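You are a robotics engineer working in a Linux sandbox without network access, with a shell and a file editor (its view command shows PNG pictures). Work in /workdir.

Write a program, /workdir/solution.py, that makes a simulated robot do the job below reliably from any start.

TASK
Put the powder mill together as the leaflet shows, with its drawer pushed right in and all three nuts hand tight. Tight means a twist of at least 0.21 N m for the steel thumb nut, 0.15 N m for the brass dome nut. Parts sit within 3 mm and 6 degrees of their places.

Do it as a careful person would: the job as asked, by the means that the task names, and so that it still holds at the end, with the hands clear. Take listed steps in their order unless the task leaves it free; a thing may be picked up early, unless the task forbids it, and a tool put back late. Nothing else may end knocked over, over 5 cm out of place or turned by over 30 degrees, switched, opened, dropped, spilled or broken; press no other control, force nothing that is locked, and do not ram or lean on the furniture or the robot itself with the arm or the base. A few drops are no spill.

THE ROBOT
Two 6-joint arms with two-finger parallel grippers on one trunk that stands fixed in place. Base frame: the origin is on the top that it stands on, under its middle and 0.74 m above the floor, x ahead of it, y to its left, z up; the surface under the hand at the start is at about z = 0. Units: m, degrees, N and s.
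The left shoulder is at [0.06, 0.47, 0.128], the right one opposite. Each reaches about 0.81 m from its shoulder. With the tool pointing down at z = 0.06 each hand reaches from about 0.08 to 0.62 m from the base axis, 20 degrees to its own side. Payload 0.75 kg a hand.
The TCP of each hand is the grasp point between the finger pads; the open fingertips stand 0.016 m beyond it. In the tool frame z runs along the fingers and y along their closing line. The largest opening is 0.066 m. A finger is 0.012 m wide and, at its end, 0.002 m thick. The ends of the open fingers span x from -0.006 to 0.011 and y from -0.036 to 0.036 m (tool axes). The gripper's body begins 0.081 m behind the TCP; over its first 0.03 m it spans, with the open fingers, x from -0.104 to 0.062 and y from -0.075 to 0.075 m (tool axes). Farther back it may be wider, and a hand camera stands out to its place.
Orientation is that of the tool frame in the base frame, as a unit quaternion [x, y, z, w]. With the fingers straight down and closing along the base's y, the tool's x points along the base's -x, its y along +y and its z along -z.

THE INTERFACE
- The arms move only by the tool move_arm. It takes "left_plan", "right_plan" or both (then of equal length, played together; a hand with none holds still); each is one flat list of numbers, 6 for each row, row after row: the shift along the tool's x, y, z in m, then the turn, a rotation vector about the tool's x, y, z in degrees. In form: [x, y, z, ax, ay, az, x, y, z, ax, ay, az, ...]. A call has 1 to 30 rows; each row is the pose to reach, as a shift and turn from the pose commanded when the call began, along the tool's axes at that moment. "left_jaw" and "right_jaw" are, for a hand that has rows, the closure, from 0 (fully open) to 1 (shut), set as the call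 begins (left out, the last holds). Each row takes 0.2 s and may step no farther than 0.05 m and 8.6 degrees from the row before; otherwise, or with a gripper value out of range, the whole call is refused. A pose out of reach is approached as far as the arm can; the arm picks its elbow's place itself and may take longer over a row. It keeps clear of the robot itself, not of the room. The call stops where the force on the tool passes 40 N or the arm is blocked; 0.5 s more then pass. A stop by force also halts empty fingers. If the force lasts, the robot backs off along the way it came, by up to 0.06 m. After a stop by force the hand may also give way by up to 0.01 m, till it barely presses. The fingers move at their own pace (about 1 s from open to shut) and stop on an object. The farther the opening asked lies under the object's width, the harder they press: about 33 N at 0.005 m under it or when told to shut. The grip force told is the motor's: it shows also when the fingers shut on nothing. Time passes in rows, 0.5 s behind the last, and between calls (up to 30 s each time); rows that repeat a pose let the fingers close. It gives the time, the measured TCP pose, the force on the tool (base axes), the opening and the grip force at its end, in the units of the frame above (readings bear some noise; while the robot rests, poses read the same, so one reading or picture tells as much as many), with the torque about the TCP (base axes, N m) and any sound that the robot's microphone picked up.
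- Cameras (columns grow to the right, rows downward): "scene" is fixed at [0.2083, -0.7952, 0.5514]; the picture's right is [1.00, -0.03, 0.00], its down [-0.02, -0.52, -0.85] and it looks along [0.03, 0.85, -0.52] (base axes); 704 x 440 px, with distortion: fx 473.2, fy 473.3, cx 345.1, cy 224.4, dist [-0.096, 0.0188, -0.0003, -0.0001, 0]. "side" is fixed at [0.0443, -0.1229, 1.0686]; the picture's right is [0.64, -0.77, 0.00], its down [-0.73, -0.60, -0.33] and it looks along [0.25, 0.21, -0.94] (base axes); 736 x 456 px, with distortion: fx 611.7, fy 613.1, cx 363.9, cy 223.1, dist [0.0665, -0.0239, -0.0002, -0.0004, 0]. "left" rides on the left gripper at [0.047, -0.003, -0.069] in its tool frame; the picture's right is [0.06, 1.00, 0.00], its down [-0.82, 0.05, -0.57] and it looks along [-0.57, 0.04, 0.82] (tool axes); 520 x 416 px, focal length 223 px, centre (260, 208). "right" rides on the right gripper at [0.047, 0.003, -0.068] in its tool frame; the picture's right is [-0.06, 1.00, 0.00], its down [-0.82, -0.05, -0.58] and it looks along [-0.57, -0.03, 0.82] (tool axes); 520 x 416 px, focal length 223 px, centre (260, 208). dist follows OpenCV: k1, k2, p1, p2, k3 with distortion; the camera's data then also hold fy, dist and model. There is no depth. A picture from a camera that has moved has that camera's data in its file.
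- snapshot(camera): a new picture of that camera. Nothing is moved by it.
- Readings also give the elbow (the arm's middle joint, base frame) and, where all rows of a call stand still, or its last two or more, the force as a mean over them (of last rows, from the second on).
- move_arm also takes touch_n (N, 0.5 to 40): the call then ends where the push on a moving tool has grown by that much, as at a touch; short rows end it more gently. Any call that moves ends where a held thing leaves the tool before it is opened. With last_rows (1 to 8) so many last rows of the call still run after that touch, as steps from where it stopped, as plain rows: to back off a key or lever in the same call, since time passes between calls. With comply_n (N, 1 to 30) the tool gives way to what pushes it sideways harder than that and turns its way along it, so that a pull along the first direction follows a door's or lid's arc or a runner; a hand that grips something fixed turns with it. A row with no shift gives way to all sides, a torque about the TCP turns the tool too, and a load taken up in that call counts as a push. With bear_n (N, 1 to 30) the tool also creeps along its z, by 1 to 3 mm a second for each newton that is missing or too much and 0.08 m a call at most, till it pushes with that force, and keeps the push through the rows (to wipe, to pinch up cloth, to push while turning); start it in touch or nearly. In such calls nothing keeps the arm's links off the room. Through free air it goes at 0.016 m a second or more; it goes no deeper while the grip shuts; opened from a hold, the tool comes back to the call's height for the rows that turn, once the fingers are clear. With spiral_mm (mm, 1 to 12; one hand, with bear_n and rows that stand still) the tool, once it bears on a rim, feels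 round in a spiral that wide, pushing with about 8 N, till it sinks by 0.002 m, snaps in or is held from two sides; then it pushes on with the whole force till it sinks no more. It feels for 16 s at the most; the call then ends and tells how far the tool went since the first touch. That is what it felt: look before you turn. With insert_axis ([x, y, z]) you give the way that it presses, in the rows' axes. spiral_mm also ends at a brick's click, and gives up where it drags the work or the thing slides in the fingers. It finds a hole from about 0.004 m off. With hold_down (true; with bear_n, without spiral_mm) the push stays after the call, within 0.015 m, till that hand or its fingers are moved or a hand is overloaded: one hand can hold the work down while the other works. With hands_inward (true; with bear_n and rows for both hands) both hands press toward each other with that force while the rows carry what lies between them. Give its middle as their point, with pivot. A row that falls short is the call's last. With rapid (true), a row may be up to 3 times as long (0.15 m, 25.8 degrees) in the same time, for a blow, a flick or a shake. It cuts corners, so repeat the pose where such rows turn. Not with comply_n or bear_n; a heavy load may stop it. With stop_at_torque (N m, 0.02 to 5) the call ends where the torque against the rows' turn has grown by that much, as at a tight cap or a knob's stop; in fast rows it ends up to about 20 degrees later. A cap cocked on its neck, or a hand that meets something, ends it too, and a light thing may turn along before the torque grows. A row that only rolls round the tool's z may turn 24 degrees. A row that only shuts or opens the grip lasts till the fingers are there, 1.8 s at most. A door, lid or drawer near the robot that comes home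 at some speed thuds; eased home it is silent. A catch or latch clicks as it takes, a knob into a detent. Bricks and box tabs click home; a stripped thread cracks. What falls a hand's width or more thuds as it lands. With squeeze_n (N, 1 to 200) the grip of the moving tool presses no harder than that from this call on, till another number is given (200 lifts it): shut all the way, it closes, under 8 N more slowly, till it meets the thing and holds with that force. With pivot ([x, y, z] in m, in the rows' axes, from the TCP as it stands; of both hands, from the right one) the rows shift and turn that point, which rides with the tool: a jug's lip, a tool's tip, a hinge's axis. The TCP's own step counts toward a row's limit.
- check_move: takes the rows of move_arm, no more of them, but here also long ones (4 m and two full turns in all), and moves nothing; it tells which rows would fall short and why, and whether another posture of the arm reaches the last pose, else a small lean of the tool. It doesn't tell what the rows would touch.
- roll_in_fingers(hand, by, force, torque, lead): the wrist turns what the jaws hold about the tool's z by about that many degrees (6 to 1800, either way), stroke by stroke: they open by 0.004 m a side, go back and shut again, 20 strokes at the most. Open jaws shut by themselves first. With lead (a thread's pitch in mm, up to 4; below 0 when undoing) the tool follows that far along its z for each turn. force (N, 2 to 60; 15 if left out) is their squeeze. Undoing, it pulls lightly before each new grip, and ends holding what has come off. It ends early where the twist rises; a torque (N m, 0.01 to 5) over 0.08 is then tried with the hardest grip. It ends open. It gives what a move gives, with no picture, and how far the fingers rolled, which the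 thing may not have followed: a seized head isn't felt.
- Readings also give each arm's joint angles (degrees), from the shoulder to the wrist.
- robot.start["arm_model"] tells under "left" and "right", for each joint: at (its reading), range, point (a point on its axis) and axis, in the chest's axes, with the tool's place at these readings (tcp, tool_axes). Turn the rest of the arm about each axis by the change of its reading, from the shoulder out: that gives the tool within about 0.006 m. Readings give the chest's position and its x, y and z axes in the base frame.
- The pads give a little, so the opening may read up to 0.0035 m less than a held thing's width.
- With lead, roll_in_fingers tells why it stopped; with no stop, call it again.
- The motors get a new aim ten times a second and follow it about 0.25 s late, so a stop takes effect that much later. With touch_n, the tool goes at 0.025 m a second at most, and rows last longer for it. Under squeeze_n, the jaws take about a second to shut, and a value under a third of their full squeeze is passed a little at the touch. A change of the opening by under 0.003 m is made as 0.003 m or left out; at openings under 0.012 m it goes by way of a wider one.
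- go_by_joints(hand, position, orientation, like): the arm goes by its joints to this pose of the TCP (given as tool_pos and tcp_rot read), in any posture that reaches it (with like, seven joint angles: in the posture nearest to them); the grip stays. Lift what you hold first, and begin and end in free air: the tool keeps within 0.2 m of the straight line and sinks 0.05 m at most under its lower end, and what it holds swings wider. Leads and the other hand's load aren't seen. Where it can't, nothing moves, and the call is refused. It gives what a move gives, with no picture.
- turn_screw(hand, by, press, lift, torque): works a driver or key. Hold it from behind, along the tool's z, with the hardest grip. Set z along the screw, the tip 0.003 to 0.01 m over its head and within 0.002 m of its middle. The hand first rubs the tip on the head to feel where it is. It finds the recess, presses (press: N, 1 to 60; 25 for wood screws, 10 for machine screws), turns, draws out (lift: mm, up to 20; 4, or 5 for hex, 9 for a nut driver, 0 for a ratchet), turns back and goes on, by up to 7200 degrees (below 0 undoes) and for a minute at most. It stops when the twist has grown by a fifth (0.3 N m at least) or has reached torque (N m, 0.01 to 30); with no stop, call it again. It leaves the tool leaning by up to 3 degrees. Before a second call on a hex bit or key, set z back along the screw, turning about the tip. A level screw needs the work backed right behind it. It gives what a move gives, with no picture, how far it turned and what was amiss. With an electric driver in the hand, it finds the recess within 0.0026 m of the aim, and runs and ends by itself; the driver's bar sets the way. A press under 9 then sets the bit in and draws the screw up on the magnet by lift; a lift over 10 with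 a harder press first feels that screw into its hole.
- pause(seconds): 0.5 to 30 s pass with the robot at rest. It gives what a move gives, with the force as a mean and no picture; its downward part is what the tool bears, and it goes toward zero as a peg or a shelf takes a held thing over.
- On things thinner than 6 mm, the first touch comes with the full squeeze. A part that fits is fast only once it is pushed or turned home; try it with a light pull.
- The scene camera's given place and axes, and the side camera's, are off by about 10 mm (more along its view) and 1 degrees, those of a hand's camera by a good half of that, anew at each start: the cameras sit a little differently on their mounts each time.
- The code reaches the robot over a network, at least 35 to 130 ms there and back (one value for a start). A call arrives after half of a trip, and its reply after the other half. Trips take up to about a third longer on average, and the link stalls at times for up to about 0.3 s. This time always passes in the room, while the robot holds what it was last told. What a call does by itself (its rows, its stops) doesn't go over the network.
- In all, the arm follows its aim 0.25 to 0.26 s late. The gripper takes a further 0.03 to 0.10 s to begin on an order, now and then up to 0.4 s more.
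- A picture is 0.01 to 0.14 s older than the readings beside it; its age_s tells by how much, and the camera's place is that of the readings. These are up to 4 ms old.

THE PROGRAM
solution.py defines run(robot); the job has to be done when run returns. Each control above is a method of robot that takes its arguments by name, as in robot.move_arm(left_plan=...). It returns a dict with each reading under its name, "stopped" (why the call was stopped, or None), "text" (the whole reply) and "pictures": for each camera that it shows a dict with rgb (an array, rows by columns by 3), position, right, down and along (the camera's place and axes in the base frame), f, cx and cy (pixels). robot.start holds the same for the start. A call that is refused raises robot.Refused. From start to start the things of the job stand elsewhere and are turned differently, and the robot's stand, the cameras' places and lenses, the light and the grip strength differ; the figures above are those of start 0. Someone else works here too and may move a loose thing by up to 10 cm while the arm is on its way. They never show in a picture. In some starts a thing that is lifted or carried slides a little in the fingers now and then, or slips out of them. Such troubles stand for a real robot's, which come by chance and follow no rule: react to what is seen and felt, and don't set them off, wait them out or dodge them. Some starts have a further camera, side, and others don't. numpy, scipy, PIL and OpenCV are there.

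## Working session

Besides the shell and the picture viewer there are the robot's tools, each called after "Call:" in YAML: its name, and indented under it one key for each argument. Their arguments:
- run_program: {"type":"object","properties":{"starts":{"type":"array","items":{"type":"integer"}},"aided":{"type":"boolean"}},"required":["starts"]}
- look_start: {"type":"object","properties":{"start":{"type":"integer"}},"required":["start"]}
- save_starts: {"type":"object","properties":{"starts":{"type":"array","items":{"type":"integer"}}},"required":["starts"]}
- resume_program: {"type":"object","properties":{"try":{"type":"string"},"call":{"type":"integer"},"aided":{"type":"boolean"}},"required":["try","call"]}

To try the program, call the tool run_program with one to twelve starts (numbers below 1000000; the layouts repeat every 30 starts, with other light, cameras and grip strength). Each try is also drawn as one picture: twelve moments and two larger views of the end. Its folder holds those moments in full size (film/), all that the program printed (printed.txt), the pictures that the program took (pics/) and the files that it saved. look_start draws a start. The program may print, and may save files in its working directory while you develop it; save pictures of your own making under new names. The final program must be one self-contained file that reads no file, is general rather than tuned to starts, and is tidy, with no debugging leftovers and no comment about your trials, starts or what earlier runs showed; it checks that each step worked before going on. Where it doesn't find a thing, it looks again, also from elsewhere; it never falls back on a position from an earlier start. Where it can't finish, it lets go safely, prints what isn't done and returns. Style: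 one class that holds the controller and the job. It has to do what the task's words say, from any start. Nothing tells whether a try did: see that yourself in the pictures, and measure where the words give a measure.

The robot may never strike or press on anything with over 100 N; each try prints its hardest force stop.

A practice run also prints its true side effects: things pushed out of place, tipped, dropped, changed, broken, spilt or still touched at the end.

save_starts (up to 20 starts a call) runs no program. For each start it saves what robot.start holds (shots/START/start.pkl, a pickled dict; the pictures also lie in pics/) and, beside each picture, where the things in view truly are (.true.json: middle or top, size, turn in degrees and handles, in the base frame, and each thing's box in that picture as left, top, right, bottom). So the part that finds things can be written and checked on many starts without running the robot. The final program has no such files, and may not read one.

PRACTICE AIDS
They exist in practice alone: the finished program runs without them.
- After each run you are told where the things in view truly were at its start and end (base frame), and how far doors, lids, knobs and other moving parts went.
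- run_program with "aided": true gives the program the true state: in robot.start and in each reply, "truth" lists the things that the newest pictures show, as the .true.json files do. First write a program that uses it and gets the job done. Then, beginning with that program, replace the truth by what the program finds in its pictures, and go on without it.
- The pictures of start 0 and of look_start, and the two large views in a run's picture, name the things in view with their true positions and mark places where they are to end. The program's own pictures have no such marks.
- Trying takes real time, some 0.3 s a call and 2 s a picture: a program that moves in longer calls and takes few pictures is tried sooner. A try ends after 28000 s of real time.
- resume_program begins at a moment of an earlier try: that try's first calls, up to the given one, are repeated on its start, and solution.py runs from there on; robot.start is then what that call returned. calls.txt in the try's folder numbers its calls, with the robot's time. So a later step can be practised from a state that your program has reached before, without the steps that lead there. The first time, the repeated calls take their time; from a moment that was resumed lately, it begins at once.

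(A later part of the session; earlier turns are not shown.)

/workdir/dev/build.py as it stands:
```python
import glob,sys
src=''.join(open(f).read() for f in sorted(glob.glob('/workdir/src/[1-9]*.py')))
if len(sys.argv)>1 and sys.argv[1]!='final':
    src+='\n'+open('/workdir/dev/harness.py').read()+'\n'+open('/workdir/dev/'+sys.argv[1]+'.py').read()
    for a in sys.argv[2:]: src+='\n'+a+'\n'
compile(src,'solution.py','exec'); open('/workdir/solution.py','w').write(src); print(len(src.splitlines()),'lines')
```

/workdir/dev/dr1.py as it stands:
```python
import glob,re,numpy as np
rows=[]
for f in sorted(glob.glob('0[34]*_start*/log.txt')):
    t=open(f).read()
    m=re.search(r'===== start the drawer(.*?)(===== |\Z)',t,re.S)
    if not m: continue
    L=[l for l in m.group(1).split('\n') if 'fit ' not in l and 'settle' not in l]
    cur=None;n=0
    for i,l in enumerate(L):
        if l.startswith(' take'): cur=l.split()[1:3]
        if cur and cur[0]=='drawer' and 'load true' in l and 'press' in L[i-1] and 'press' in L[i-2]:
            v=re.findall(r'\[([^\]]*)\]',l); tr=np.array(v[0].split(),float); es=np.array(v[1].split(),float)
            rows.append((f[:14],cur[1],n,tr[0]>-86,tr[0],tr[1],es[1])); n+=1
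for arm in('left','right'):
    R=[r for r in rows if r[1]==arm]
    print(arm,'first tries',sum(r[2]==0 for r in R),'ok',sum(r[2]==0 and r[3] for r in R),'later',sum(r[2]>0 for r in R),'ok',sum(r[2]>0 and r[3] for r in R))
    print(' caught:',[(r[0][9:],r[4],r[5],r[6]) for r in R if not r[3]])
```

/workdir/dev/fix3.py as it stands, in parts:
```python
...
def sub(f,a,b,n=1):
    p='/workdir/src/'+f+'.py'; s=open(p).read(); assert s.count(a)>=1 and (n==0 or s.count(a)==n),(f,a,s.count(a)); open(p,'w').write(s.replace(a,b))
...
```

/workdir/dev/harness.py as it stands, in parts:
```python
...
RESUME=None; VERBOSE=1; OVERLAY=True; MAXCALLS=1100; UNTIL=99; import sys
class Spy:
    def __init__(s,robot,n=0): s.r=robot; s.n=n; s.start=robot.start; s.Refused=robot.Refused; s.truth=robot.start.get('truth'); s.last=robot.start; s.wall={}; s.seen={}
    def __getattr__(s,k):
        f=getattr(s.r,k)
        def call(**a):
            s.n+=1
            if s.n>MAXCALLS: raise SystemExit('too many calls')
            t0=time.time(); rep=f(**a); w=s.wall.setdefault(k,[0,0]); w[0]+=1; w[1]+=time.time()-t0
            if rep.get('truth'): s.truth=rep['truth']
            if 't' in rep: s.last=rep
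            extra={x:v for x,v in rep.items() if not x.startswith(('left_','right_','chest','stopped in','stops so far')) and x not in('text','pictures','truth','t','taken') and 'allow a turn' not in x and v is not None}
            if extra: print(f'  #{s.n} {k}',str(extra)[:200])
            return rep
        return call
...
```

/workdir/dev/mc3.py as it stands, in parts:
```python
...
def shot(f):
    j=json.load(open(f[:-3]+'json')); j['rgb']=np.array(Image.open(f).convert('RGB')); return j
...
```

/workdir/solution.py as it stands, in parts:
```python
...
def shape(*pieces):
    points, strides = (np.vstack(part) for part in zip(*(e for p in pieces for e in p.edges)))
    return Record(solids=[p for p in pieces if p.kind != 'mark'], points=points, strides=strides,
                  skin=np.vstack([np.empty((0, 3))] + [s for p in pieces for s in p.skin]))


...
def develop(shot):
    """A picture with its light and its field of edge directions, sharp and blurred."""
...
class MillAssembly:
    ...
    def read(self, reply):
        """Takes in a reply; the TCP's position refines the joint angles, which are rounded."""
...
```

```bash
cd /workdir/runs; sed -i "s/'0\[34\]\*_start\*\/log.txt'/__import__('sys').argv[1]+'_start*\/log.txt'/" ../dev/dr1.py; python ../dev/dr1.py 045 | sed 's/np.float64//g'; grep -l "crashed" 03[3-9]*/log.txt 04*/log.txt | tr '\n' ' '; grep -h -B4 "^TypeError" 034_start*/log.txt 036_start*/log.txt 038*/log.txt 2>/dev/null| head -6
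```

```text
left first tries 6 ok 2 later 5 ok 4
 caught: [('108/l', (-97.2), (-2.5), (-1.8)), ('160/l', (-95.9), (-1.0), (-0.8)), ('160/l', (-97.9), (-1.3), (-1.7)), ('57/lo', (-95.3), (-0.2), (-1.7)), ('73/lo', (-94.2), (-1.6), (-1.3))]
right first tries 0 ok 0 later 0 ok 0
 caught: []
037_start80/log.txt 037_start82/log.txt 037_start84/log.txt 037_start85/log.txt 037_start86/log.txt 037_start87/log.txt 037_start88/log.txt 037_start89/log.txt 037_start90/log.txt 037_start91/log.txt 
```

```bash
cd /workdir; sed -n 75,180p src/10_head.py; sed -n 1,60p src/20_shapes.py; cat src/30_vision.py
```

```text
    """The angle between a pose's z axis and the vertical."""
    return np.degrees(np.arccos(np.clip(pose[2, 2], -1, 1)))


def gap(a, b):
    """How far apart two poses are, with a turn counted by the arc at 0.1 m."""
    return np.linalg.norm(a[:3, 3] - b[:3, 3]) + 0.07 * np.linalg.norm(a[:3, :3] - b[:3, :3])


def spread(x, y, z, about_x, about_y, about_z):
    """The covariance of a pose, from deviations in mm and degrees."""
    return np.diag([x * MM, y * MM, z * MM, about_x, about_y, about_z]) ** 2


def spread_of(pose, covariance):
    """The covariance of a pose that rides on a frame with the given covariance."""
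    back = pose[:3, :3].T
    lever = np.radians(np.cross(np.eye(3), pose[:3, 3]).T)
    carry = np.block([[back, back @ lever], [np.zeros((3, 3)), back]])
    return carry @ covariance @ carry.T


# ---------------------------------------------------------------------------- the arms

SIDES = {'left': 1, 'right': -1}
SHOULDER = np.array([0.06, 0.47, 0.128])
UPPER_ARM = np.array([0.0596, 0.0, 0.3])
FOREARM = 0.3
HAND = 0.1997
JOINT_RANGE = np.array([[-171, 171], [-100, 66], [24, 174], [-170, 170], [-100, 122], [-170, 170]])
JOINT_LAG = np.array([[-0.2, -0.15, -0.44, -0.11, -0.26, -0.16], [0.22, 0.42, 0.31, 0.1, 0.21, 0.26]])
LAG_PER_REACH = np.array([[0, -5.16, -1.16, 0, 0, 0], [0, -1.39, -0.46, 0, 0, 0]])
EASY_BEND = 34
FINE_JOINTS = np.array([0.1, 1, 0, 1, 1, 0])
OPENING = 0.066
FINGERTIP = 0.016
PAD = shift(x=3 * MM, z=9 * MM)
DOWN = turn('y', 180)


def shoulder(side):
    return SHOULDER * [1, side, 1]


def arm_links(side, joints):
    """The poses of the elbow, the wrist and the TCP."""
    waist, lift, bend, swivel, pitch, roll = joints
    elbow = (shift(*shoulder(side)) @ turn('z', -side * waist) @ turn('y', lift)
             @ shift(*UPPER_ARM) @ turn('y', bend))
    wrist = elbow @ shift(z=FOREARM) @ turn('z', -side * swivel) @ turn('y', pitch)
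    return elbow, wrist, wrist @ turn('z', -side * roll) @ shift(z=HAND)


def arm_joints(side, tool):
    """The joint angles for a pose of the TCP; the elbow is straight where that is too far."""
    x, y, z = tool[:3, 3] - HAND * tool[:3, 2] - shoulder(side)
    upper, crook = np.linalg.norm(UPPER_ARM), np.arctan2(UPPER_ARM[0], UPPER_ARM[2])
    cosine = np.clip((x * x + y * y + z * z - upper ** 2 - FOREARM ** 2) / (2 * upper * FOREARM), -1, 1)
    fold = np.arccos(cosine)
    inner = np.arctan2(FOREARM * np.sin(fold), upper + FOREARM * cosine)
    waist, lift, bend = np.degrees(
        [np.arctan2(y, x), np.arctan2(np.hypot(x, y), z) - inner - crook, fold + crook])
    rest = (turn('z', waist) @ turn('y', lift + bend)).T @ tool
    swivel, roll = np.degrees([np.arctan2(rest[1, 2], rest[0, 2]),
                               np.arctan2(rest[2, 1], -rest[2, 0])])
    return np.array([-side * waist, lift, bend, -side * swivel, tilt(rest), -side * roll])


def in_range(joints, beyond=0):
    return bool(np.all((joints > JOINT_RANGE[:, 0] - beyond) & (joints < JOINT_RANGE[:, 1] + beyond)))


def joint_lag(side, joints):
    """How far the aims lead the joints, as these turn back and forth against friction and weight."""
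    wrist = arm_links(side, joints)[1]
    return JOINT_LAG + LAG_PER_REACH * np.linalg.norm(wrist[:2, 3] - shoulder(side)[:2])


def body_room(side, joints):
    """Roughly how far the hand is from where the robot stops it, near the trunk or the arm's foot."""
    hand = apply(arm_links(side, joints)[2], np.array([(0, 30, -30), (0, -30, -30), (-11, 0, -120)]) * MM)
    body = np.array([(0, 0, 0.068), (*shoulder(side)[:2], 0.035)])
    radii = np.add.outer([0.03, 0.03, 0.07], [0.045, 0.114])
    return np.min(np.linalg.norm(hand[:, None] - body, axis=2) - radii)


def joints_toward(place_of, joints, goal, shares, slack):
    """Joint angles that take place_of(joints) close to a goal nearby, each turning by its share."""
    here = place_of(joints)
    slopes = np.transpose([place_of(joints + step) - here for step in np.diag(shares)])
    return joints + shares * (slopes.T @ inverse(slopes @ slopes.T + np.eye(3) * slack ** 2) @ (goal - here))


def subdivide(side, path, stride, swing):
    """A joint path with no step of the TCP longer than stride or wider than swing."""
    result = [path[0]]
    for start, end in zip(path, path[1:]):
        for count in itertools.count(1):
            piece = np.linspace(start, end, count + 1)
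            tools = [arm_links(side, joints)[2] for joints in piece]
            steps = np.array([untwist(inverse(a) @ b) for a, b in zip(tools, tools[1:])])
            if np.all(np.linalg.norm(steps.reshape(-1, 2, 3), axis=2) < [stride, swing]):
                break
        result.extend(piece[1:])
    return result


# ---------------------------------------------------------------------------- shapes

EDGE_STEP = 0.8 * MM
SKIN_STEP = 1.5 * MM


def between(start, end, step):
    """Evenly spaced points from start to end, and the step from each to the next."""
    count = max(2, round(np.linalg.norm(end - start) / step))
    stride = (end - start) / count
    return start + np.outer(np.arange(count) + 0.5, stride), np.tile(stride, (count, 1))


def around(radius, z, step):
    """The same for a circle about the z axis."""
    count = max(8, round(2 * np.pi * radius / step))
    angle = np.arange(count) * 2 * np.pi / count
    x, y = radius * np.cos(angle), radius * np.sin(angle)
    return np.c_[x, y, np.full(count, z)], np.c_[-y, x, np.zeros(count)] * 2 * np.pi / count


def line(*corners):
    """Edges on a surface, such as the rim of a recess."""
    corners = np.array(corners, float) * MM
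    return Record(kind='mark', edges=[between(a, b, EDGE_STEP) for a, b in zip(corners, corners[1:])],
                  skin=[])


def loop(*corners):
    return line(*corners, corners[0])


def hole(radius, x, y, z):
    points, strides = around(radius * MM, z * MM, EDGE_STEP)
    return Record(kind='mark', edges=[(points + [x * MM, y * MM, 0], strides)], skin=[])


def block(x, y, z, at=np.eye(4), taper=1.0):
    """A box, given by its extent along each axis; its width changes by a factor along x."""
    def placed(points):
        points[:, 1] *= np.interp(points[:, 0], (low[0], high[0]), (1, taper))
        return apply(at, points)

    low, high = np.array([x, y, z], float).T * MM
    corners = np.array(list(itertools.product(x, y, z))) * MM
    edges = [between(*placed(np.array(ends)), EDGE_STEP) for ends in itertools.combinations(corners, 2)
             if np.count_nonzero(ends[0] - ends[1]) == 1]
    axes = [np.linspace(a, b, int((b - a) / SKIN_STEP) + 2) for a, b in zip(low, high)]
    grid = np.stack(np.meshgrid(*axes), -1).reshape(-1, 3)
    skin = placed(grid[((grid == low) | (grid == high)).any(1)])
    return Record(kind='block', at=at, taper=taper, low=low, high=high, edges=edges, skin=[skin])


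def lathe(*rows, at=np.eye(4)):
    """A turned body, given from below as rows of height, outer radius and bore radius."""
    rows = np.array(rows, float) * MM
    outside, inside = rows[:, [0, 1]], rows[::-1, [0, 2]]
    profile = np.vstack([outside, inside])
    profile = profile[np.any(profile != np.roll(profile, 1, 0), 1)]

# ---------------------------------------------------------------------------- pictures

def camera_pose(shot):
    pose = shift(*shot['position'])
    pose[:3, :3] = Rotation.from_matrix(np.c_[shot['right'], shot['down'], shot['along']]).as_matrix()
    return pose


def direction_field(image):
    """The direction of the edges at each pixel, as the cosine and sine of twice its angle."""
    smooth = cv2.GaussianBlur(image, (0, 0), 0.7)
    dx, dy = cv2.Sobel(smooth, -1, 1, 0) / 8, cv2.Sobel(smooth, -1, 0, 1) / 8
    field = np.dstack([(dx * dx - dy * dy).sum(2), (2 * dx * dy).sum(2)])
    return field / ((dx * dx + dy * dy).sum(2, keepdims=True) + 40)


def doubled(normals):
    """Unit vectors in the form that a direction field has."""
    return np.c_[normals[:, 0] ** 2 - normals[:, 1] ** 2, 2 * normals[:, 0] * normals[:, 1]]


def develop(shot):
    """A picture with its light and its field of edge directions, sharp and blurred."""
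    light = cv2.GaussianBlur(shot['rgb'].astype(np.float32) ** 2, (0, 0), 0.6)
    field = direction_field(np.sqrt(light))
    return Record(rgb=shot['rgb'], light=light, field=field,
                  coarse=cv2.GaussianBlur(field, (0, 0), 1.8), focal=shot['f'],
                  centre=np.array([shot['cx'], shot['cy']]) - 0.5,
                  free=np.ones(light.shape[:2], np.uint8))


def project(picture, points):
    """Pixels of points in the camera's frame."""
    return points[..., :2] / np.maximum(points[..., 2:], 0.002) * picture.focal + picture.centre


def sample(image, pixels, mode=cv2.INTER_LINEAR):
    """The image at a table of pixels; zero outside it."""
    return cv2.remap(image, pixels.astype(np.float32), None, mode)


def blank(mask, picture, points):
    """Clears in a mask the convex hull of points that are given in the camera's frame."""
    pixels = project(picture, points[points[:, 2] > 0]).clip(-3e4, 3e4).round().astype(np.int32)
    if len(pixels):
        cv2.fillConvexPoly(mask, cv2.convexHull(pixels), 0)


def visible_edges(picture, body, pose, others=()):
    """Points on a shape's edges that the camera sees, and their normals in the picture.

    The poses of the shape and of the others that may hide it are in the camera's frame.
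    """
    eye = inverse(pose)[:3, 3]
    edges = [(body.points, body.strides)]
    edges += [edge for s in body.solids if s.kind == 'lathe' for edge in contour(s, eye)]
    points, strides = (np.vstack(part) for part in zip(*edges))
    seen = apply(pose, points)
    pixels = project(picture, seen)
    step = project(picture, apply(pose, points + strides)) - pixels
    length = np.linalg.norm(step, axis=1)
    height, width = picture.free.shape
    good = (seen[:, 2] > 0.02) & np.all((pixels > 4) & (pixels < [width - 5, height - 5]), 1)
    good &= length * seen[:, 2] > 0.25 * EDGE_STEP * picture.focal
    good &= np.diff(np.cumsum(length * good) // 2.5, prepend=-1) > 0
    index = np.flatnonzero(good)
    column, row = pixels[index].round().astype(int).T
    index = index[picture.free[row, column] > 0]
    for other, place in [(body, pose), *others]:
        back = inverse(place)
        index = index[~hidden(other, apply(back, seen[index]), back[:3, 3])]
    return points[index], step[index][:, ::-1] * [-1, 1] / length[index, None]


def edge_slopes(picture, pose, points):
    """How the points' pixels move with each of the six coordinates of a twist of the pose."""
    steps = np.diag([MM] * 3 + [0.5] * 3) * 0.01
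    pixels = project(picture, apply(pose, points))
    return np.stack([(project(picture, apply(pose @ twist(step), points)) - pixels) / step.sum()
                     for step in steps], -1)


def edge_agreement(picture, field, pose, twists, points, normals):
    """For each twist of the pose: how well the picture's edges run along the shape's, -1 to 1."""
    turns = Rotation.from_rotvec(twists[:, 3:], degrees=True).as_matrix()
    moved = points @ turns.transpose(0, 2, 1) + twists[:, None, :3]
    return (sample(field, project(picture, apply(pose, moved))) * doubled(normals)).sum(2).mean(1)


def search_pose(picture, pose, doubt, points, normals, random):
    """The twist, within the covariance doubt, that best lays the edges on the picture."""
    few = slice(None, None, 1 + len(points) // 160)
    points, normals = points[few], normals[few]
    slopes = edge_slopes(picture, pose, points)
    gain = np.einsum('nij,nik->jk', slopes, slopes) / len(points)
    values, axes = np.linalg.eigh(doubt)
    root = axes * np.sqrt(np.maximum(values, 0))
    pixels, mixes = np.linalg.eigh(root.T @ gain @ root)
    root, pixels = root @ mixes, np.sqrt(np.maximum(pixels, 1e-9))
    count = int(np.clip(np.prod(1 + 1.5 * pixels) * 8, 200, 6000))
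    tries = 1.3 * random.standard_normal((count, 6)) * np.minimum(pixels, 1)
    tries[0] = 0
    for field, scatter in ((picture.coarse, 2.0), (picture.coarse, 1.0), (picture.field, 0.5),
                           (picture.field, 0.0)):
        score = edge_agreement(picture, field, pose, tries @ root.T, points, normals)
        best = tries[np.argsort(0.004 * (tries ** 2).sum(1) - score)[:15]]
        noise = random.standard_normal((20, 15, 6)) * np.minimum(scatter / pixels, pixels).clip(0, 0.6)
        tries = np.vstack([best, (best + noise).reshape(-1, 6)])
    return root @ best[0]


def nearest_edges(picture, pixels, normals, reach):
    """The distance along each normal to the best edge within reach, and how clear that is."""
    along = np.arange(-reach - 1, reach + 1.25, 0.5)
    rays = pixels[:, None] + along[:, None] * normals[:, None]
    across = (normals[:, ::-1] * [1, -1])[:, None]
    light = sum(sample(picture.light, rays + k * across) for k in (-1.2, 0, 1.2)) / 3
    level = np.sqrt(gaussian_filter1d(light.mean(2), 8, axis=1, mode='nearest'))[:, 1:-1]
    slope = np.linalg.norm(light[:, 2:] - light[:, :-2], axis=2) / (2 * level + 20)
    left, middle, right = slope[:, :-2], slope[:, 1:-1], slope[:, 2:]
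    along = along[2:-2]
    merit = ((middle >= left) & (middle > right) & (middle > 3)) * np.sqrt(np.minimum(middle, 40))
    merit = merit * np.exp(-0.5 * (along / (0.6 * reach)) ** 2)
    peak = np.arange(len(pixels)), merit.argmax(1)
    bend = np.minimum(left[peak] - 2 * middle[peak] + right[peak], -1e-6)
    offset = along[peak[1]] + np.clip(0.25 * (left[peak] - right[peak]) / bend, -0.5, 0.5)
    return offset, (merit[peak] > 0) * np.minimum(middle[peak] / 15, 1)


def edge_evidence(picture, pose, points, normals, reach):
    """What the picture says about a twist of the pose, as information matrix and vector."""
    offset, weight = nearest_edges(picture, project(picture, apply(pose, points)), normals, reach)
    rows = np.einsum('ni,nij->nj', normals, edge_slopes(picture, pose, points))
    weight = weight / (1 + (offset / (0.35 * reach)) ** 2) / (1 + len(points) / 100) / 0.6 ** 2
    return rows.T * weight @ rows, rows.T * weight @ offset
```

```bash
cd /workdir/dev; python - <<'EOF'
from fix3 import sub
sub('80_job','except (Mishap, self.robot.Refused) as mishap:','except (Mishap, ValueError, self.robot.Refused) as mishap:')
EOF
python build.py final; cd ..; awk 'length>110' solution.py; python -m pyflakes solution.py 2>&1 | head; grep -n -i -E "truth|open\(|pickle|\bstart [0-9]|trial|debug|print\(" solution.py; python - <<'EOF'
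import ast,re
s=open('/workdir/solution.py').read(); t=ast.parse(s)
names=[n.name for n in ast.walk(t) if isinstance(n,ast.FunctionDef)]+[x.id for n in t.body if isinstance(n,ast.Assign) for tg in n.targets for x in ast.walk(tg) if isinstance(x,ast.Name)]
print('unused',[n for n in names if len(re.findall(r'\b'+n+r'\b',s))<2], 'rgb uses',len(re.findall(r'\.rgb',s)))
EOF
```

```text
1977 lines
python3.13: No module named pyflakes
1961:                print(f'{title}: {mishap}')
1971:            print('Not done: ' + '; '.join(title for title, _ in steps))
1973:            print('The mill is put together.')
unused ['__init__'] rgb uses 0
```

```bash
cd /workdir/dev; python - <<'EOF'
from fix3 import sub
sub('30_vision','''    return Record(rgb=shot['rgb'], light=light, field=field,
                  coarse=cv2.GaussianBlur(field, (0, 0), 1.8), focal=shot['f'],
                  centre=np.array([shot['cx'], shot['cy']]) - 0.5,
                  free=np.ones(light.shape[:2], np.uint8))''','''    return Record(light=light, field=field, coarse=cv2.GaussianBlur(field, (0, 0), 1.8), focal=shot['f'],
                  centre=np.array([shot['cx'], shot['cy']]) - 0.5, free=np.ones(light.shape[:2], np.uint8))''')
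s=open('harness.py').read()
s=s.replace("class Spy:","_develop=develop\ndef develop(shot): p=_develop(shot); p.rgb=shot['rgb']; return p\nclass Spy:",1); open('harness.py','w').write(s)
EOF
python build.py final; cd ..; awk 'length>110' solution.py; python -c "import solution; print('ok')"; rm -rf __pycache__; cp solution.py tmp/solution_046.py; rm -rf tmp/src_046; cp -r src tmp/src_046
```

```text
1975 lines
ok
```

Call:
run_program:
  starts: [1012,1013,1014,1015,1016,1017,1018,1019,1020,1021,1022,1023]

```text
start 1012: the program ran to its end; ended at 948 s after 670 calls; force stops 0; side effects: none; picture: runs/046_start1012/film.png
truly, at the start (base frame, m): powder drawer middle [0.257, 0.174, 0.017], turned -154.0 degrees; ring burr middle [0.117, 0.027, 0.011], turned -3.0 degrees; burr spindle middle [0.338, 0.267, 0.078], turned -88.0 degrees; brass hopper middle [0.184, 0.337, 0.027], turned -125.0 degrees; green bridge bar middle [0.088, -0.102, 0.006], turned 0.0 degrees; cream spacer collar middle [0.47, -0.29, 0.009], turned 122.0 degrees; red crank middle [0.199, -0.368, 0.022], turned 45.0 degrees; steel thumb nut middle [0.215, -0.117, 0.007], turned 19.0 degrees; steel thumb nut middle [0.37, -0.231, 0.007], turned 179.0 degrees; brass dome nut middle [0.558, -0.301, 0.011], turned -130.0 degrees; mill leaflet middle [0.511, 0.049, 0.133], turned -98.0 degrees
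truly, at the end (base frame, m): powder drawer middle [0.289, -0.009, 0.025], turned -89.0 degrees; ring burr middle [0.306, -0.01, 0.073], turned -31.0 degrees; burr spindle middle [0.306, -0.009, 0.12], turned -93.0 degrees; brass hopper middle [0.307, -0.01, 0.097], turned 46.0 degrees; green bridge bar middle [0.306, -0.009, 0.136], turned -88.0 degrees; cream spacer collar middle [0.306, -0.009, 0.151], turned 163.0 degrees; red crank middle [0.274, -0.029, 0.183], turned -148.0 degrees; steel thumb nut middle [0.308, -0.061, 0.149], turned -50.0 degrees; steel thumb nut middle [0.304, 0.043, 0.149], turned -168.0 degrees; brass dome nut middle [0.306, -0.009, 0.189], turned -148.0 degrees; red spring clip middle [0.318, 0.437, 0.016], turned -93.0 degrees; pale mould half middle [0.276, 0.526, 0.023], turned 7.0 degrees; red spring clip middle [0.223, 0.434, 0.016], turned -81.0 degrees; mould leaflet middle [0.523, 0.708, 0.133], turned -88.0 degrees
The mill is put together.

start 1013: the program ran to its end; ended at 1013 s after 748 calls; force stops 0; side effects: none; picture: runs/046_start1013/film.png
truly, at the start (base frame, m): powder drawer middle [0.151, 0.01, 0.017], turned 17.0 degrees; ring burr middle [0.089, 0.194, 0.011], turned 95.0 degrees; burr spindle middle [0.357, 0.227, 0.078], turned -93.0 degrees; brass hopper middle [0.366, 0.122, 0.027], turned -94.0 degrees; green bridge bar middle [0.386, -0.013, 0.006], turned 100.0 degrees; cream spacer collar middle [0.143, -0.118, 0.009], turned -45.0 degrees; red crank middle [0.42, -0.305, 0.022], turned -70.0 degrees; steel thumb nut middle [0.285, -0.246, 0.007], turned -20.0 degrees; steel thumb nut middle [0.264, -0.358, 0.007], turned 147.0 degrees; brass dome nut middle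 [0.256, -0.43, 0.011], turned 60.0 degrees; pale mould half middle [0.315, 0.489, 0.023], turned 2.0 degrees; red spring clip middle [0.35, 0.397, 0.016], turned -98.0 degrees; red spring clip middle [0.255, 0.402, 0.016], turned -86.0 degrees; mould leaflet middle [0.576, 0.652, 0.133], turned -93.0 degrees; mill leaflet middle [0.582, -0.059, 0.133], turned -93.0 degrees
truly, at the end (base frame, m): powder drawer middle [0.287, -0.046, 0.025], turned -93.0 degrees; ring burr middle [0.304, -0.046, 0.073], turned 104.0 degrees; burr spindle middle [0.303, -0.046, 0.12], turned -157.0 degrees; brass hopper middle [0.305, -0.047, 0.097], turned -9.0 degrees; green bridge bar middle [0.304, -0.045, 0.136], turned 87.0 degrees; cream spacer collar middle [0.303, -0.046, 0.151], turned -83.0 degrees; red crank middle [0.27, -0.064, 0.182], turned -152.0 degrees; steel thumb nut middle [0.306, 0.006, 0.149], turned -20.0 degrees; steel thumb nut middle [0.302, -0.098, 0.149], turned 159.0 degrees; brass dome nut middle [0.303, -0.046, 0.189], turned -1.0 degrees; pale mould half middle [0.315, 0.489, 0.023], turned 2.0 degrees; red spring clip middle [0.255, 0.402, 0.016], turned -86.0 degrees; red spring clip middle [0.35, 0.397, 0.016], turned -98.0 degrees; mould leaflet middle [0.576, 0.652, 0.133], turned -93.0 degrees
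The mill is put together.

start 1014: the program ran to its end; ended at 1013 s after 715 calls; force stops 0; side effects: none; picture: runs/046_start1014/film.png
truly, at the start (base frame, m): powder drawer middle [0.237, -0.034, 0.017], turned -14.0 degrees; ring burr middle [0.13, -0.054, 0.011], turned 171.0 degrees; burr spindle middle [0.322, 0.115, 0.078], turned -80.0 degrees; brass hopper middle [0.435, 0.193, 0.027], turned -114.0 degrees; green bridge bar middle [0.34, -0.483, 0.006], turned 16.0 degrees; cream spacer collar middle [0.182, -0.183, 0.009], turned -131.0 degrees; red crank middle [0.446, -0.365, 0.022], turned 122.0 degrees; steel thumb nut middle [0.438, -0.181, 0.007], turned 39.0 degrees; steel thumb nut middle [0.371, -0.349, 0.007], turned 103.0 degrees; brass dome nut middle [0.39, -0.527, 0.011], turned 119.0 degrees; mould leaflet middle [0.444, 0.577, 0.133], turned -80.0 degrees; pale mould half middle [0.224, 0.362, 0.023], turned 15.0 degrees; red spring clip middle [0.278, 0.28, 0.016], turned -85.0 degrees; red spring clip middle [0.185, 0.264, 0.016], turned -73.0 degrees; dark mould half middle [0.165, 0.708, 0.023], turned 6.0 degrees; mill leaflet middle [0.603, -0.116, 0.133], turned -80.0 degrees
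truly, at the end (base frame, m): powder drawer middle [0.311, -0.165, 0.025], turned -81.0 degrees; ring burr middle [0.328, -0.162, 0.073], turned 167.0 degrees; burr spindle middle [0.328, -0.162, 0.12], turned 157.0 degrees; brass hopper middle [0.328, -0.163, 0.097], turned -130.0 degrees; green bridge bar middle [0.329, -0.162, 0.136], turned 100.0 degrees; cream spacer collar middle [0.328, -0.162, 0.151], turned -115.0 degrees; red crank middle [0.3, -0.187, 0.183], turned -139.0 degrees; steel thumb nut middle [0.32, -0.112, 0.149], turned -74.0 degrees; steel thumb nut middle [0.337, -0.214, 0.149], turned 174.0 degrees; brass dome nut middle [0.328, -0.163, 0.189], turned 118.0 degrees; mould leaflet middle [0.444, 0.577, 0.133], turned -80.0 degrees; pale mould half middle [0.224, 0.362, 0.023], turned 15.0 degrees; red spring clip middle [0.278, 0.28, 0.016], turned -85.0 degrees; red spring clip middle [0.185, 0.264, 0.016], turned -73.0 degrees; dark mould half middle [0.165, 0.708, 0.023], turned 6.0 degrees; piercing pin middle [0.21, 0.811, 0.042], turned -80.0 degrees
The mill is put together.

start 1015: the program ran to its end; ended at 1010 s after 737 calls; force stops 0; side effects: none; picture: runs/046_start1015/film.png
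truly, at the start (base frame, m): powder drawer middle [0.207, 0.06, 0.017], turned -85.0 degrees; ring burr middle [0.314, 0.347, 0.011], turned -80.0 degrees; burr spindle middle [0.363, 0.235, 0.078], turned -91.0 degrees; brass hopper middle [0.428, 0.001, 0.027], turned 65.0 degrees; green bridge bar middle [0.415, -0.256, 0.006], turned 97.0 degrees; cream spacer collar middle [0.381, -0.426, 0.009], turned -77.0 degrees; red crank middle [0.126, -0.117, 0.022], turned -38.0 degrees; steel thumb nut middle [0.245, -0.156, 0.007], turned 9.0 degrees; steel thumb nut middle [0.423, -0.117, 0.007], turned 72.0 degrees; brass dome nut middle [0.267, -0.368, 0.011], turned -27.0 degrees; mill leaflet middle [0.605, -0.035, 0.133], turned -91.0 degrees; red spring clip middle [0.256, 0.407, 0.016], turned -84.0 degrees; red spring clip middle [0.351, 0.405, 0.016], turned -96.0 degrees
truly, at the end (base frame, m): powder drawer middle [0.302, -0.038, 0.025], turned -91.0 degrees; ring burr middle [0.32, -0.04, 0.073], turned 72.0 degrees; burr spindle middle [0.319, -0.039, 0.12], turned 144.0 degrees; brass hopper middle [0.32, -0.04, 0.097], turned 32.0 degrees; green bridge bar middle [0.32, -0.039, 0.136], turned 89.0 degrees; cream spacer collar middle [0.32, -0.039, 0.151], turned -39.0 degrees; red crank middle [0.286, -0.058, 0.182], turned -151.0 degrees; steel thumb nut middle [0.319, -0.091, 0.149], turned -122.0 degrees; steel thumb nut middle [0.32, 0.013, 0.149], turned -20.0 degrees; brass dome nut middle [0.319, -0.039, 0.189], turned 107.0 degrees; pale mould half middle [0.313, 0.496, 0.023], turned 4.0 degrees; red spring clip middle [0.256, 0.407, 0.016], turned -84.0 degrees; red spring clip middle [0.351, 0.405, 0.016], turned -96.0 degrees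; mould leaflet middle [0.568, 0.667, 0.133], turned -91.0 degrees
The mill is put together.

start 1016: the program ran to its end; ended at 1047 s after 781 calls; force stops 0; side effects: none; picture: runs/046_start1016/film.png
truly, at the start (base frame, m): powder drawer middle [0.153, -0.115, 0.017], turned 99.0 degrees; ring burr middle [0.436, 0.081, 0.011], turned 139.0 degrees; burr spindle middle [0.341, 0.112, 0.078], turned -81.0 degrees; brass hopper middle [0.281, -0.028, 0.027], turned 72.0 degrees; green bridge bar middle [0.184, -0.314, 0.006], turned 65.0 degrees; cream spacer collar middle [0.375, -0.382, 0.009], turned 1.0 degrees; red crank middle [0.474, -0.147, 0.022], turned -55.0 degrees; steel thumb nut middle [0.268, -0.264, 0.007], turned 149.0 degrees; steel thumb nut middle [0.283, -0.35, 0.007], turned -117.0 degrees; brass dome nut middle [0.488, -0.514, 0.011], turned -108.0 degrees; mould leaflet middle [0.466, 0.573, 0.133], turned -81.0 degrees; pale mould half middle [0.245, 0.359, 0.023], turned 14.0 degrees; red spring clip middle [0.298, 0.277, 0.016], turned -86.0 degrees; red spring clip middle [0.204, 0.261, 0.016], turned -74.0 degrees; dark mould half middle [0.187, 0.705, 0.023], turned 5.0 degrees
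truly, at the end (base frame, m): powder drawer middle [0.33, -0.168, 0.025], turned -81.0 degrees; ring burr middle [0.346, -0.166, 0.073], turned 74.0 degrees; burr spindle middle [0.347, -0.166, 0.12], turned 156.0 degrees; brass hopper middle [0.347, -0.166, 0.097], turned 73.0 degrees; green bridge bar middle [0.347, -0.166, 0.136], turned -81.0 degrees; cream spacer collar middle [0.347, -0.166, 0.151], turned 24.0 degrees; red crank middle [0.318, -0.191, 0.183], turned -139.0 degrees; steel thumb nut middle [0.338, -0.115, 0.149], turned -23.0 degrees; steel thumb nut middle [0.355, -0.217, 0.149], turned -153.0 degrees; brass dome nut middle [0.347, -0.166, 0.189], turned -156.0 degrees; mould leaflet middle [0.466, 0.573, 0.133], turned -81.0 degrees; pale mould half middle [0.245, 0.359, 0.023], turned 14.0 degrees; red spring clip middle [0.298, 0.277, 0.016], turned -86.0 degrees; red spring clip middle [0.204, 0.261, 0.016], turned -74.0 degrees; dark mould half middle [0.187, 0.705, 0.023], turned 5.0 degrees
The mill is put together.

start 1017: the program ran to its end; ended at 1090 s after 844 calls; force stops 0; side effects: none; picture: runs/046_start1017/film.png
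truly, at the start (base frame, m): powder drawer middle [0.197, 0.171, 0.017], turned -84.0 degrees; ring burr middle [0.208, -0.048, 0.011], turned 20.0 degrees; burr spindle middle [0.384, 0.288, 0.078], turned -90.0 degrees; brass hopper middle [0.438, 0.089, 0.027], turned -127.0 degrees; green bridge bar middle [0.378, -0.321, 0.006], turned 21.0 degrees; cream spacer collar middle [0.217, -0.308, 0.009], turned -132.0 degrees; red crank middle [0.394, -0.137, 0.022], turned -178.0 degrees; steel thumb nut middle [0.223, 0.033, 0.007], turned 101.0 degrees; steel thumb nut middle [0.188, -0.196, 0.007], turned -46.0 degrees; brass dome nut middle [0.483, -0.201, 0.011], turned 8.0 degrees; mill leaflet middle [0.624, 0.041, 0.133], turned -89.0 degrees
truly, at the end (base frame, m): powder drawer middle [0.325, 0.014, 0.025], turned -91.0 degrees; ring burr middle [0.343, 0.012, 0.073], turned 5.0 degrees; burr spindle middle [0.342, 0.013, 0.12], turned -120.0 degrees; brass hopper middle [0.343, 0.012, 0.097], turned -164.0 degrees; green bridge bar middle [0.343, 0.013, 0.136], turned -90.0 degrees; cream spacer collar middle [0.342, 0.013, 0.151], turned 77.0 degrees; red crank middle [0.323, -0.021, 0.181], turned -120.0 degrees; steel thumb nut middle [0.342, -0.039, 0.149], turned 58.0 degrees; steel thumb nut middle [0.342, 0.065, 0.149], turned 152.0 degrees; brass dome nut middle [0.507, 0.137, 0.01], turned 48.0 degrees; mill leaflet middle [0.624, 0.041, 0.133], turned -89.0 degrees
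tighten the dome nut: the fingers missed the dome nut
tighten the dome nut: the fingers missed the dome nut
tighten the dome nut: the fingers missed the dome nut
tighten the dome nut: the fingers missed the dome nut
tighten the dome nut: the fingers missed the dome nut
tighten the dome nut: the fingers missed the dome nut
tighten the dome nut: the fingers missed the dome nut
tighten the dome nut: the fingers missed the dome nut
tighten the dome nut: the fingers missed the dome nut
Not done: tighten the dome nut; turn the crank to its place; clear the hands

start 1018: the program ran to its end; ended at 1038 s after 753 calls; force stops 0; side effects: none; picture: runs/046_start1018/film.png
truly, at the start (base frame, m): powder drawer middle [0.202, 0.163, 0.017], turned -176.0 degrees; ring burr middle [0.216, 0.28, 0.011], turned 5.0 degrees; burr spindle middle [0.384, 0.255, 0.078], turned -100.0 degrees; brass hopper middle [0.353, 0.16, 0.027], turned -177.0 degrees; green bridge bar middle [0.094, -0.22, 0.006], turned 100.0 degrees; cream spacer collar middle [0.232, -0.364, 0.009], turned -15.0 degrees; red crank middle [0.329, -0.158, 0.022], turned -94.0 degrees; steel thumb nut middle [0.121, -0.019, 0.007], turned -101.0 degrees; steel thumb nut middle [0.256, -0.189, 0.007], turned 32.0 degrees; brass dome nut middle [0.148, -0.371, 0.011], turned -140.0 degrees; mill leaflet middle [0.507, -0.072, 0.133], turned -101.0 degrees
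truly, at the end (base frame, m): powder drawer middle [0.278, -0.004, 0.025], turned -100.0 degrees; ring burr middle [0.295, -0.009, 0.073], turned -6.0 degrees; burr spindle middle [0.294, -0.008, 0.12], turned -165.0 degrees; brass hopper middle [0.295, -0.009, 0.097], turned -79.0 degrees; green bridge bar middle [0.295, -0.008, 0.136], turned 80.0 degrees; cream spacer collar middle [0.294, -0.008, 0.151], turned 15.0 degrees; red crank middle [0.258, -0.021, 0.182], turned -160.0 degrees; steel thumb nut middle [0.285, -0.059, 0.149], turned -90.0 degrees; steel thumb nut middle [0.304, 0.043, 0.149], turned 93.0 degrees; brass dome nut middle [0.294, -0.008, 0.189], turned 8.0 degrees; red spring clip middle [0.306, 0.442, 0.016], turned -93.0 degrees; pale mould half middle [0.377, 0.521, 0.023], turned -5.0 degrees; red spring clip middle [0.4, 0.425, 0.016], turned -105.0 degrees; mould leaflet middle [0.658, 0.647, 0.133], turned -100.0 degrees
put in the dome nut: the dome nut slipped out of the fingers
put in the dome nut: the dome nut is not where it was
The mill is put together.

start 1019: the program ran to its end; ended at 1036 s after 771 calls; force stops 0; side effects: none; picture: runs/046_start1019/film.png
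truly, at the start (base frame, m): powder drawer middle [0.114, -0.094, 0.017], turned -121.0 degrees; ring burr middle [0.209, -0.26, 0.011], turned 38.0 degrees; burr spindle middle [0.316, 0.106, 0.078], turned -78.0 degrees; brass hopper middle [0.338, 0.013, 0.027], turned 154.0 degrees; green bridge bar middle [0.273, -0.432, 0.006], turned -37.0 degrees; cream spacer collar middle [0.412, -0.178, 0.009], turned 119.0 degrees; red crank middle [0.452, -0.52, 0.022], turned 108.0 degrees; steel thumb nut middle [0.414, -0.299, 0.007], turned 89.0 degrees; steel thumb nut middle [0.316, -0.327, 0.007], turned -58.0 degrees; brass dome nut middle [0.476, -0.374, 0.011], turned -150.0 degrees; mould leaflet middle [0.417, 0.574, 0.133], turned -78.0 degrees; pale mould half middle [0.207, 0.349, 0.023], turned 17.0 degrees; red spring clip middle [0.265, 0.269, 0.016], turned -83.0 degrees; red spring clip middle [0.172, 0.249, 0.016], turned -71.0 degrees; dark mould half middle [0.131, 0.691, 0.023], turned 8.0 degrees; mill leaflet middle [0.585, -0.127, 0.133], turned -82.0 degrees
truly, at the end (base frame, m): powder drawer middle [0.32, -0.174, 0.025], turned -78.0 degrees; ring burr middle [0.336, -0.171, 0.073], turned 49.0 degrees; burr spindle middle [0.336, -0.17, 0.12], turned 157.0 degrees; brass hopper middle [0.336, -0.17, 0.097], turned 143.0 degrees; green bridge bar middle [0.337, -0.171, 0.136], turned -77.0 degrees; cream spacer collar middle [0.336, -0.171, 0.151], turned -38.0 degrees; red crank middle [0.308, -0.196, 0.183], turned -138.0 degrees; steel thumb nut middle [0.347, -0.222, 0.149], turned -167.0 degrees; steel thumb nut middle [0.325, -0.12, 0.149], turned 107.0 degrees; brass dome nut middle [0.336, -0.171, 0.189], turned -138.0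 degrees; mould leaflet middle [0.417, 0.574, 0.133], turned -78.0 degrees; pale mould half middle [0.207, 0.349, 0.023], turned 17.0 degrees; red spring clip middle [0.265, 0.269, 0.016], turned -83.0 degrees; red spring clip middle [0.172, 0.249, 0.016], turned -71.0 degrees; dark mould half middle [0.131, 0.691, 0.023], turned 8.0 degrees; piercing pin middle [0.171, 0.796, 0.042], turned -78.0 degrees
The mill is put together.

start 1020: the program ran to its end; ended at 1052 s after 850 calls; force stops 0; side effects: none; picture: runs/046_start1020/film.png
truly, at the start (base frame, m): powder drawer middle [0.162, 0.164, 0.017], turned -67.0 degrees; ring burr middle [0.215, 0.397, 0.011], turned -87.0 degrees; burr spindle middle [0.369, 0.305, 0.078], turned -87.0 degrees; brass hopper middle [0.49, 0.28, 0.027], turned 84.0 degrees; green bridge bar middle [0.398, -0.161, 0.006], turned -102.0 degrees; cream spacer collar middle [0.322, -0.353, 0.009], turned -107.0 degrees; red crank middle [0.315, 0.138, 0.022], turned -165.0 degrees; steel thumb nut middle [0.305, -0.085, 0.007], turned 132.0 degrees; steel thumb nut middle [0.228, -0.226, 0.007], turned -22.0 degrees; brass dome nut middle [0.351, -0.272, 0.011], turned 101.0 degrees; mill leaflet middle [0.573, -0.001, 0.133], turned -89.0 degrees; red spring clip middle [0.345, 0.474, 0.016], turned -92.0 degrees; red spring clip middle [0.25, 0.469, 0.016], turned -80.0 degrees
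truly, at the end (base frame, m): powder drawer middle [0.326, 0.026, 0.025], turned -86.0 degrees; ring burr middle [0.343, 0.027, 0.073], turned -101.0 degrees; burr spindle middle [0.343, 0.028, 0.12], turned 29.0 degrees; brass hopper middle [0.343, 0.027, 0.097], turned -178.0 degrees; green bridge bar middle [0.343, 0.028, 0.136], turned -87.0 degrees; cream spacer collar middle [0.344, 0.028, 0.151], turned 84.0 degrees; red crank middle [0.312, 0.007, 0.182], turned -146.0 degrees; steel thumb nut middle [0.346, -0.024, 0.149], turned 175.0 degrees; steel thumb nut middle [0.34, 0.08, 0.149], turned -173.0 degrees; brass dome nut middle [0.343, 0.028, 0.189], turned -3.0 degrees; red spring clip middle [0.345, 0.474, 0.016], turned -92.0 degrees; red spring clip middle [0.25, 0.469, 0.016], turned -80.0 degrees; pale mould half middle [0.301, 0.561, 0.023], turned 8.0 degrees; mould leaflet middle [0.544, 0.749, 0.133], turned -87.0 degrees
The mill is put together.

start 1021: the program ran to its end; ended at 1002 s after 725 calls; force stops 0; side effects: none; picture: runs/046_start1021/film.png
truly, at the start (base frame, m): powder drawer middle [0.23, 0.203, 0.017], turned -166.0 degrees; ring burr middle [0.147, 0.329, 0.011], turned -178.0 degrees; burr spindle middle [0.391, 0.265, 0.078], turned -94.0 degrees; brass hopper middle [0.403, 0.132, 0.027], turned -104.0 degrees; green bridge bar middle [0.408, -0.153, 0.006], turned 67.0 degrees; cream spacer collar middle [0.439, -0.301, 0.009], turned -155.0 degrees; red crank middle [0.157, 0.042, 0.022], turned -139.0 degrees; steel thumb nut middle [0.164, -0.071, 0.007], turned 82.0 degrees; steel thumb nut middle [0.248, -0.172, 0.007], turned -59.0 degrees; brass dome nut middle [0.472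, -0.151, 0.011], turned -82.0 degrees; red spring clip middle [0.293, 0.442, 0.016], turned -87.0 degrees; red spring clip middle [0.388, 0.436, 0.016], turned -99.0 degrees; mill leaflet middle [0.61, -0.105, 0.133], turned -94.0 degrees; pale mould half middle [0.355, 0.528, 0.023], turned 1.0 degrees
truly, at the end (base frame, m): powder drawer middle [0.315, -0.006, 0.025], turned -93.0 degrees; ring burr middle [0.333, -0.007, 0.073], turned 177.0 degrees; burr spindle middle [0.332, -0.006, 0.12], turned -38.0 degrees; brass hopper middle [0.334, -0.008, 0.097], turned -15.0 degrees; green bridge bar middle [0.333, -0.006, 0.136], turned 86.0 degrees; cream spacer collar middle [0.333, -0.006, 0.151], turned -129.0 degrees; red crank middle [0.299, -0.023, 0.183], turned -154.0 degrees; steel thumb nut middle [0.336, 0.045, 0.149], turned 73.0 degrees; steel thumb nut middle [0.329, -0.058, 0.149], turned 71.0 degrees; brass dome nut middle [0.332, -0.006, 0.189], turned 21.0 degrees; red spring clip middle [0.293, 0.442, 0.016], turned -87.0 degrees; pale mould half middle [0.355, 0.528, 0.023], turned 1.0 degrees; red spring clip middle [0.388, 0.436, 0.016], turned -99.0 degrees; mould leaflet middle [0.619, 0.686, 0.133], turned -94.0 degrees
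The mill is put together.

start 1022: the program ran to its end; ended at 1242 s after 867 calls; force stops 0; side effects: none; picture: runs/046_start1022/film.png
truly, at the start (base frame, m): powder drawer middle [0.134, -0.027, 0.017], turned -61.0 degrees; ring burr middle [0.322, 0.042, 0.011], turned -147.0 degrees; burr spindle middle [0.346, 0.176, 0.078], turned -86.0 degrees; brass hopper middle [0.44, 0.283, 0.027], turned -1.0 degrees; green bridge bar middle [0.207, -0.223, 0.006], turned -48.0 degrees; cream spacer collar middle [0.15, -0.13, 0.009], turned -96.0 degrees; red crank middle [0.415, -0.107, 0.022], turned -105.0 degrees; steel thumb nut middle [0.287, -0.193, 0.007], turned 0.0 degrees; steel thumb nut middle [0.323, -0.239, 0.007], turned 173.0 degrees; brass dome nut middle [0.4, -0.298, 0.011], turned 16.0 degrees; mill leaflet middle [0.603, -0.105, 0.133], turned -87.0 degrees; red spring clip middle [0.224, 0.338, 0.016], turned -79.0 degrees; red spring clip middle [0.318, 0.345, 0.016], turned -91.0 degrees
truly, at the end (base frame, m): powder drawer middle [0.31, -0.101, 0.025], turned -86.0 degrees; ring burr middle [0.328, -0.102, 0.073], turned 66.0 degrees; burr spindle middle [0.327, -0.102, 0.12], turned -150.0 degrees; brass hopper middle [0.328, -0.102, 0.097], turned 143.0 degrees; green bridge bar middle [0.327, -0.101, 0.136], turned -86.0 degrees; cream spacer collar middle [0.327, -0.102, 0.151], turned -144.0 degrees; red crank middle [0.295, -0.124, 0.182], turned -145.0 degrees; steel thumb nut middle [0.332, -0.153, 0.149], turned 66.0 degrees; steel thumb nut middle [0.324, -0.049, 0.149], turned -162.0 degrees; brass dome nut middle [0.326, -0.103, 0.189], turned 115.0 degrees; pale mould half middle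 [0.273, 0.432, 0.023], turned 9.0 degrees; red spring clip middle [0.318, 0.345, 0.016], turned -91.0 degrees; red spring clip middle [0.224, 0.338, 0.016], turned -79.0 degrees; mould leaflet middle [0.511, 0.625, 0.133], turned -86.0 degrees; dark mould half middle [0.245, 0.781, 0.023], turned 0.0 degrees
put in the ring burr: the ring burr is not where it was
The mill is put together.

start 1023: the program ran to its end; ended at 1001 s after 742 calls; force stops 0; side effects: none; picture: runs/046_start1023/film.png
truly, at the start (base frame, m): powder drawer middle [0.261, 0.203, 0.017], turned 86.0 degrees; ring burr middle [0.134, 0.069, 0.011], turned 157.0 degrees; burr spindle middle [0.387, 0.267, 0.078], turned -103.0 degrees; brass hopper middle [0.391, 0.17, 0.027], turned 1.0 degrees; green bridge bar middle [0.108, -0.282, 0.006], turned -171.0 degrees; cream spacer collar middle [0.134, -0.062, 0.009], turned -133.0 degrees; red crank middle [0.304, -0.135, 0.022], turned 88.0 degrees; steel thumb nut middle [0.207, -0.112, 0.007], turned 10.0 degrees; steel thumb nut middle [0.242, -0.207, 0.007], turned -23.0 degrees; brass dome nut middle [0.119, -0.195, 0.011], turned 35.0 degrees; mill leaflet middle [0.559, -0.055, 0.133], turned -103.0 degrees
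truly, at the end (base frame, m): powder drawer middle [0.27, 0.012, 0.025], turned -103.0 degrees; ring burr middle [0.288, 0.007, 0.073], turned 139.0 degrees; burr spindle middle [0.287, 0.008, 0.12], turned 12.0 degrees; brass hopper middle [0.288, 0.007, 0.097], turned 95.0 degrees; green bridge bar middle [0.287, 0.008, 0.136], turned 77.0 degrees; cream spacer collar middle [0.287, 0.008, 0.151], turned -172.0 degrees; red crank middle [0.251, -0.004, 0.182], turned -163.0 degrees; steel thumb nut middle [0.275, -0.043, 0.149], turned -171.0 degrees; steel thumb nut middle [0.298, 0.058, 0.149], turned 173.0 degrees; brass dome nut middle [0.287, 0.008, 0.189], turned 89.0 degrees; red spring clip middle [0.318, 0.457, 0.016], turned -96.0 degrees; pale mould half middle [0.392, 0.532, 0.023], turned -8.0 degrees; red spring clip middle [0.41, 0.436, 0.016], turned -108.0 degrees
The mill is put together.
```

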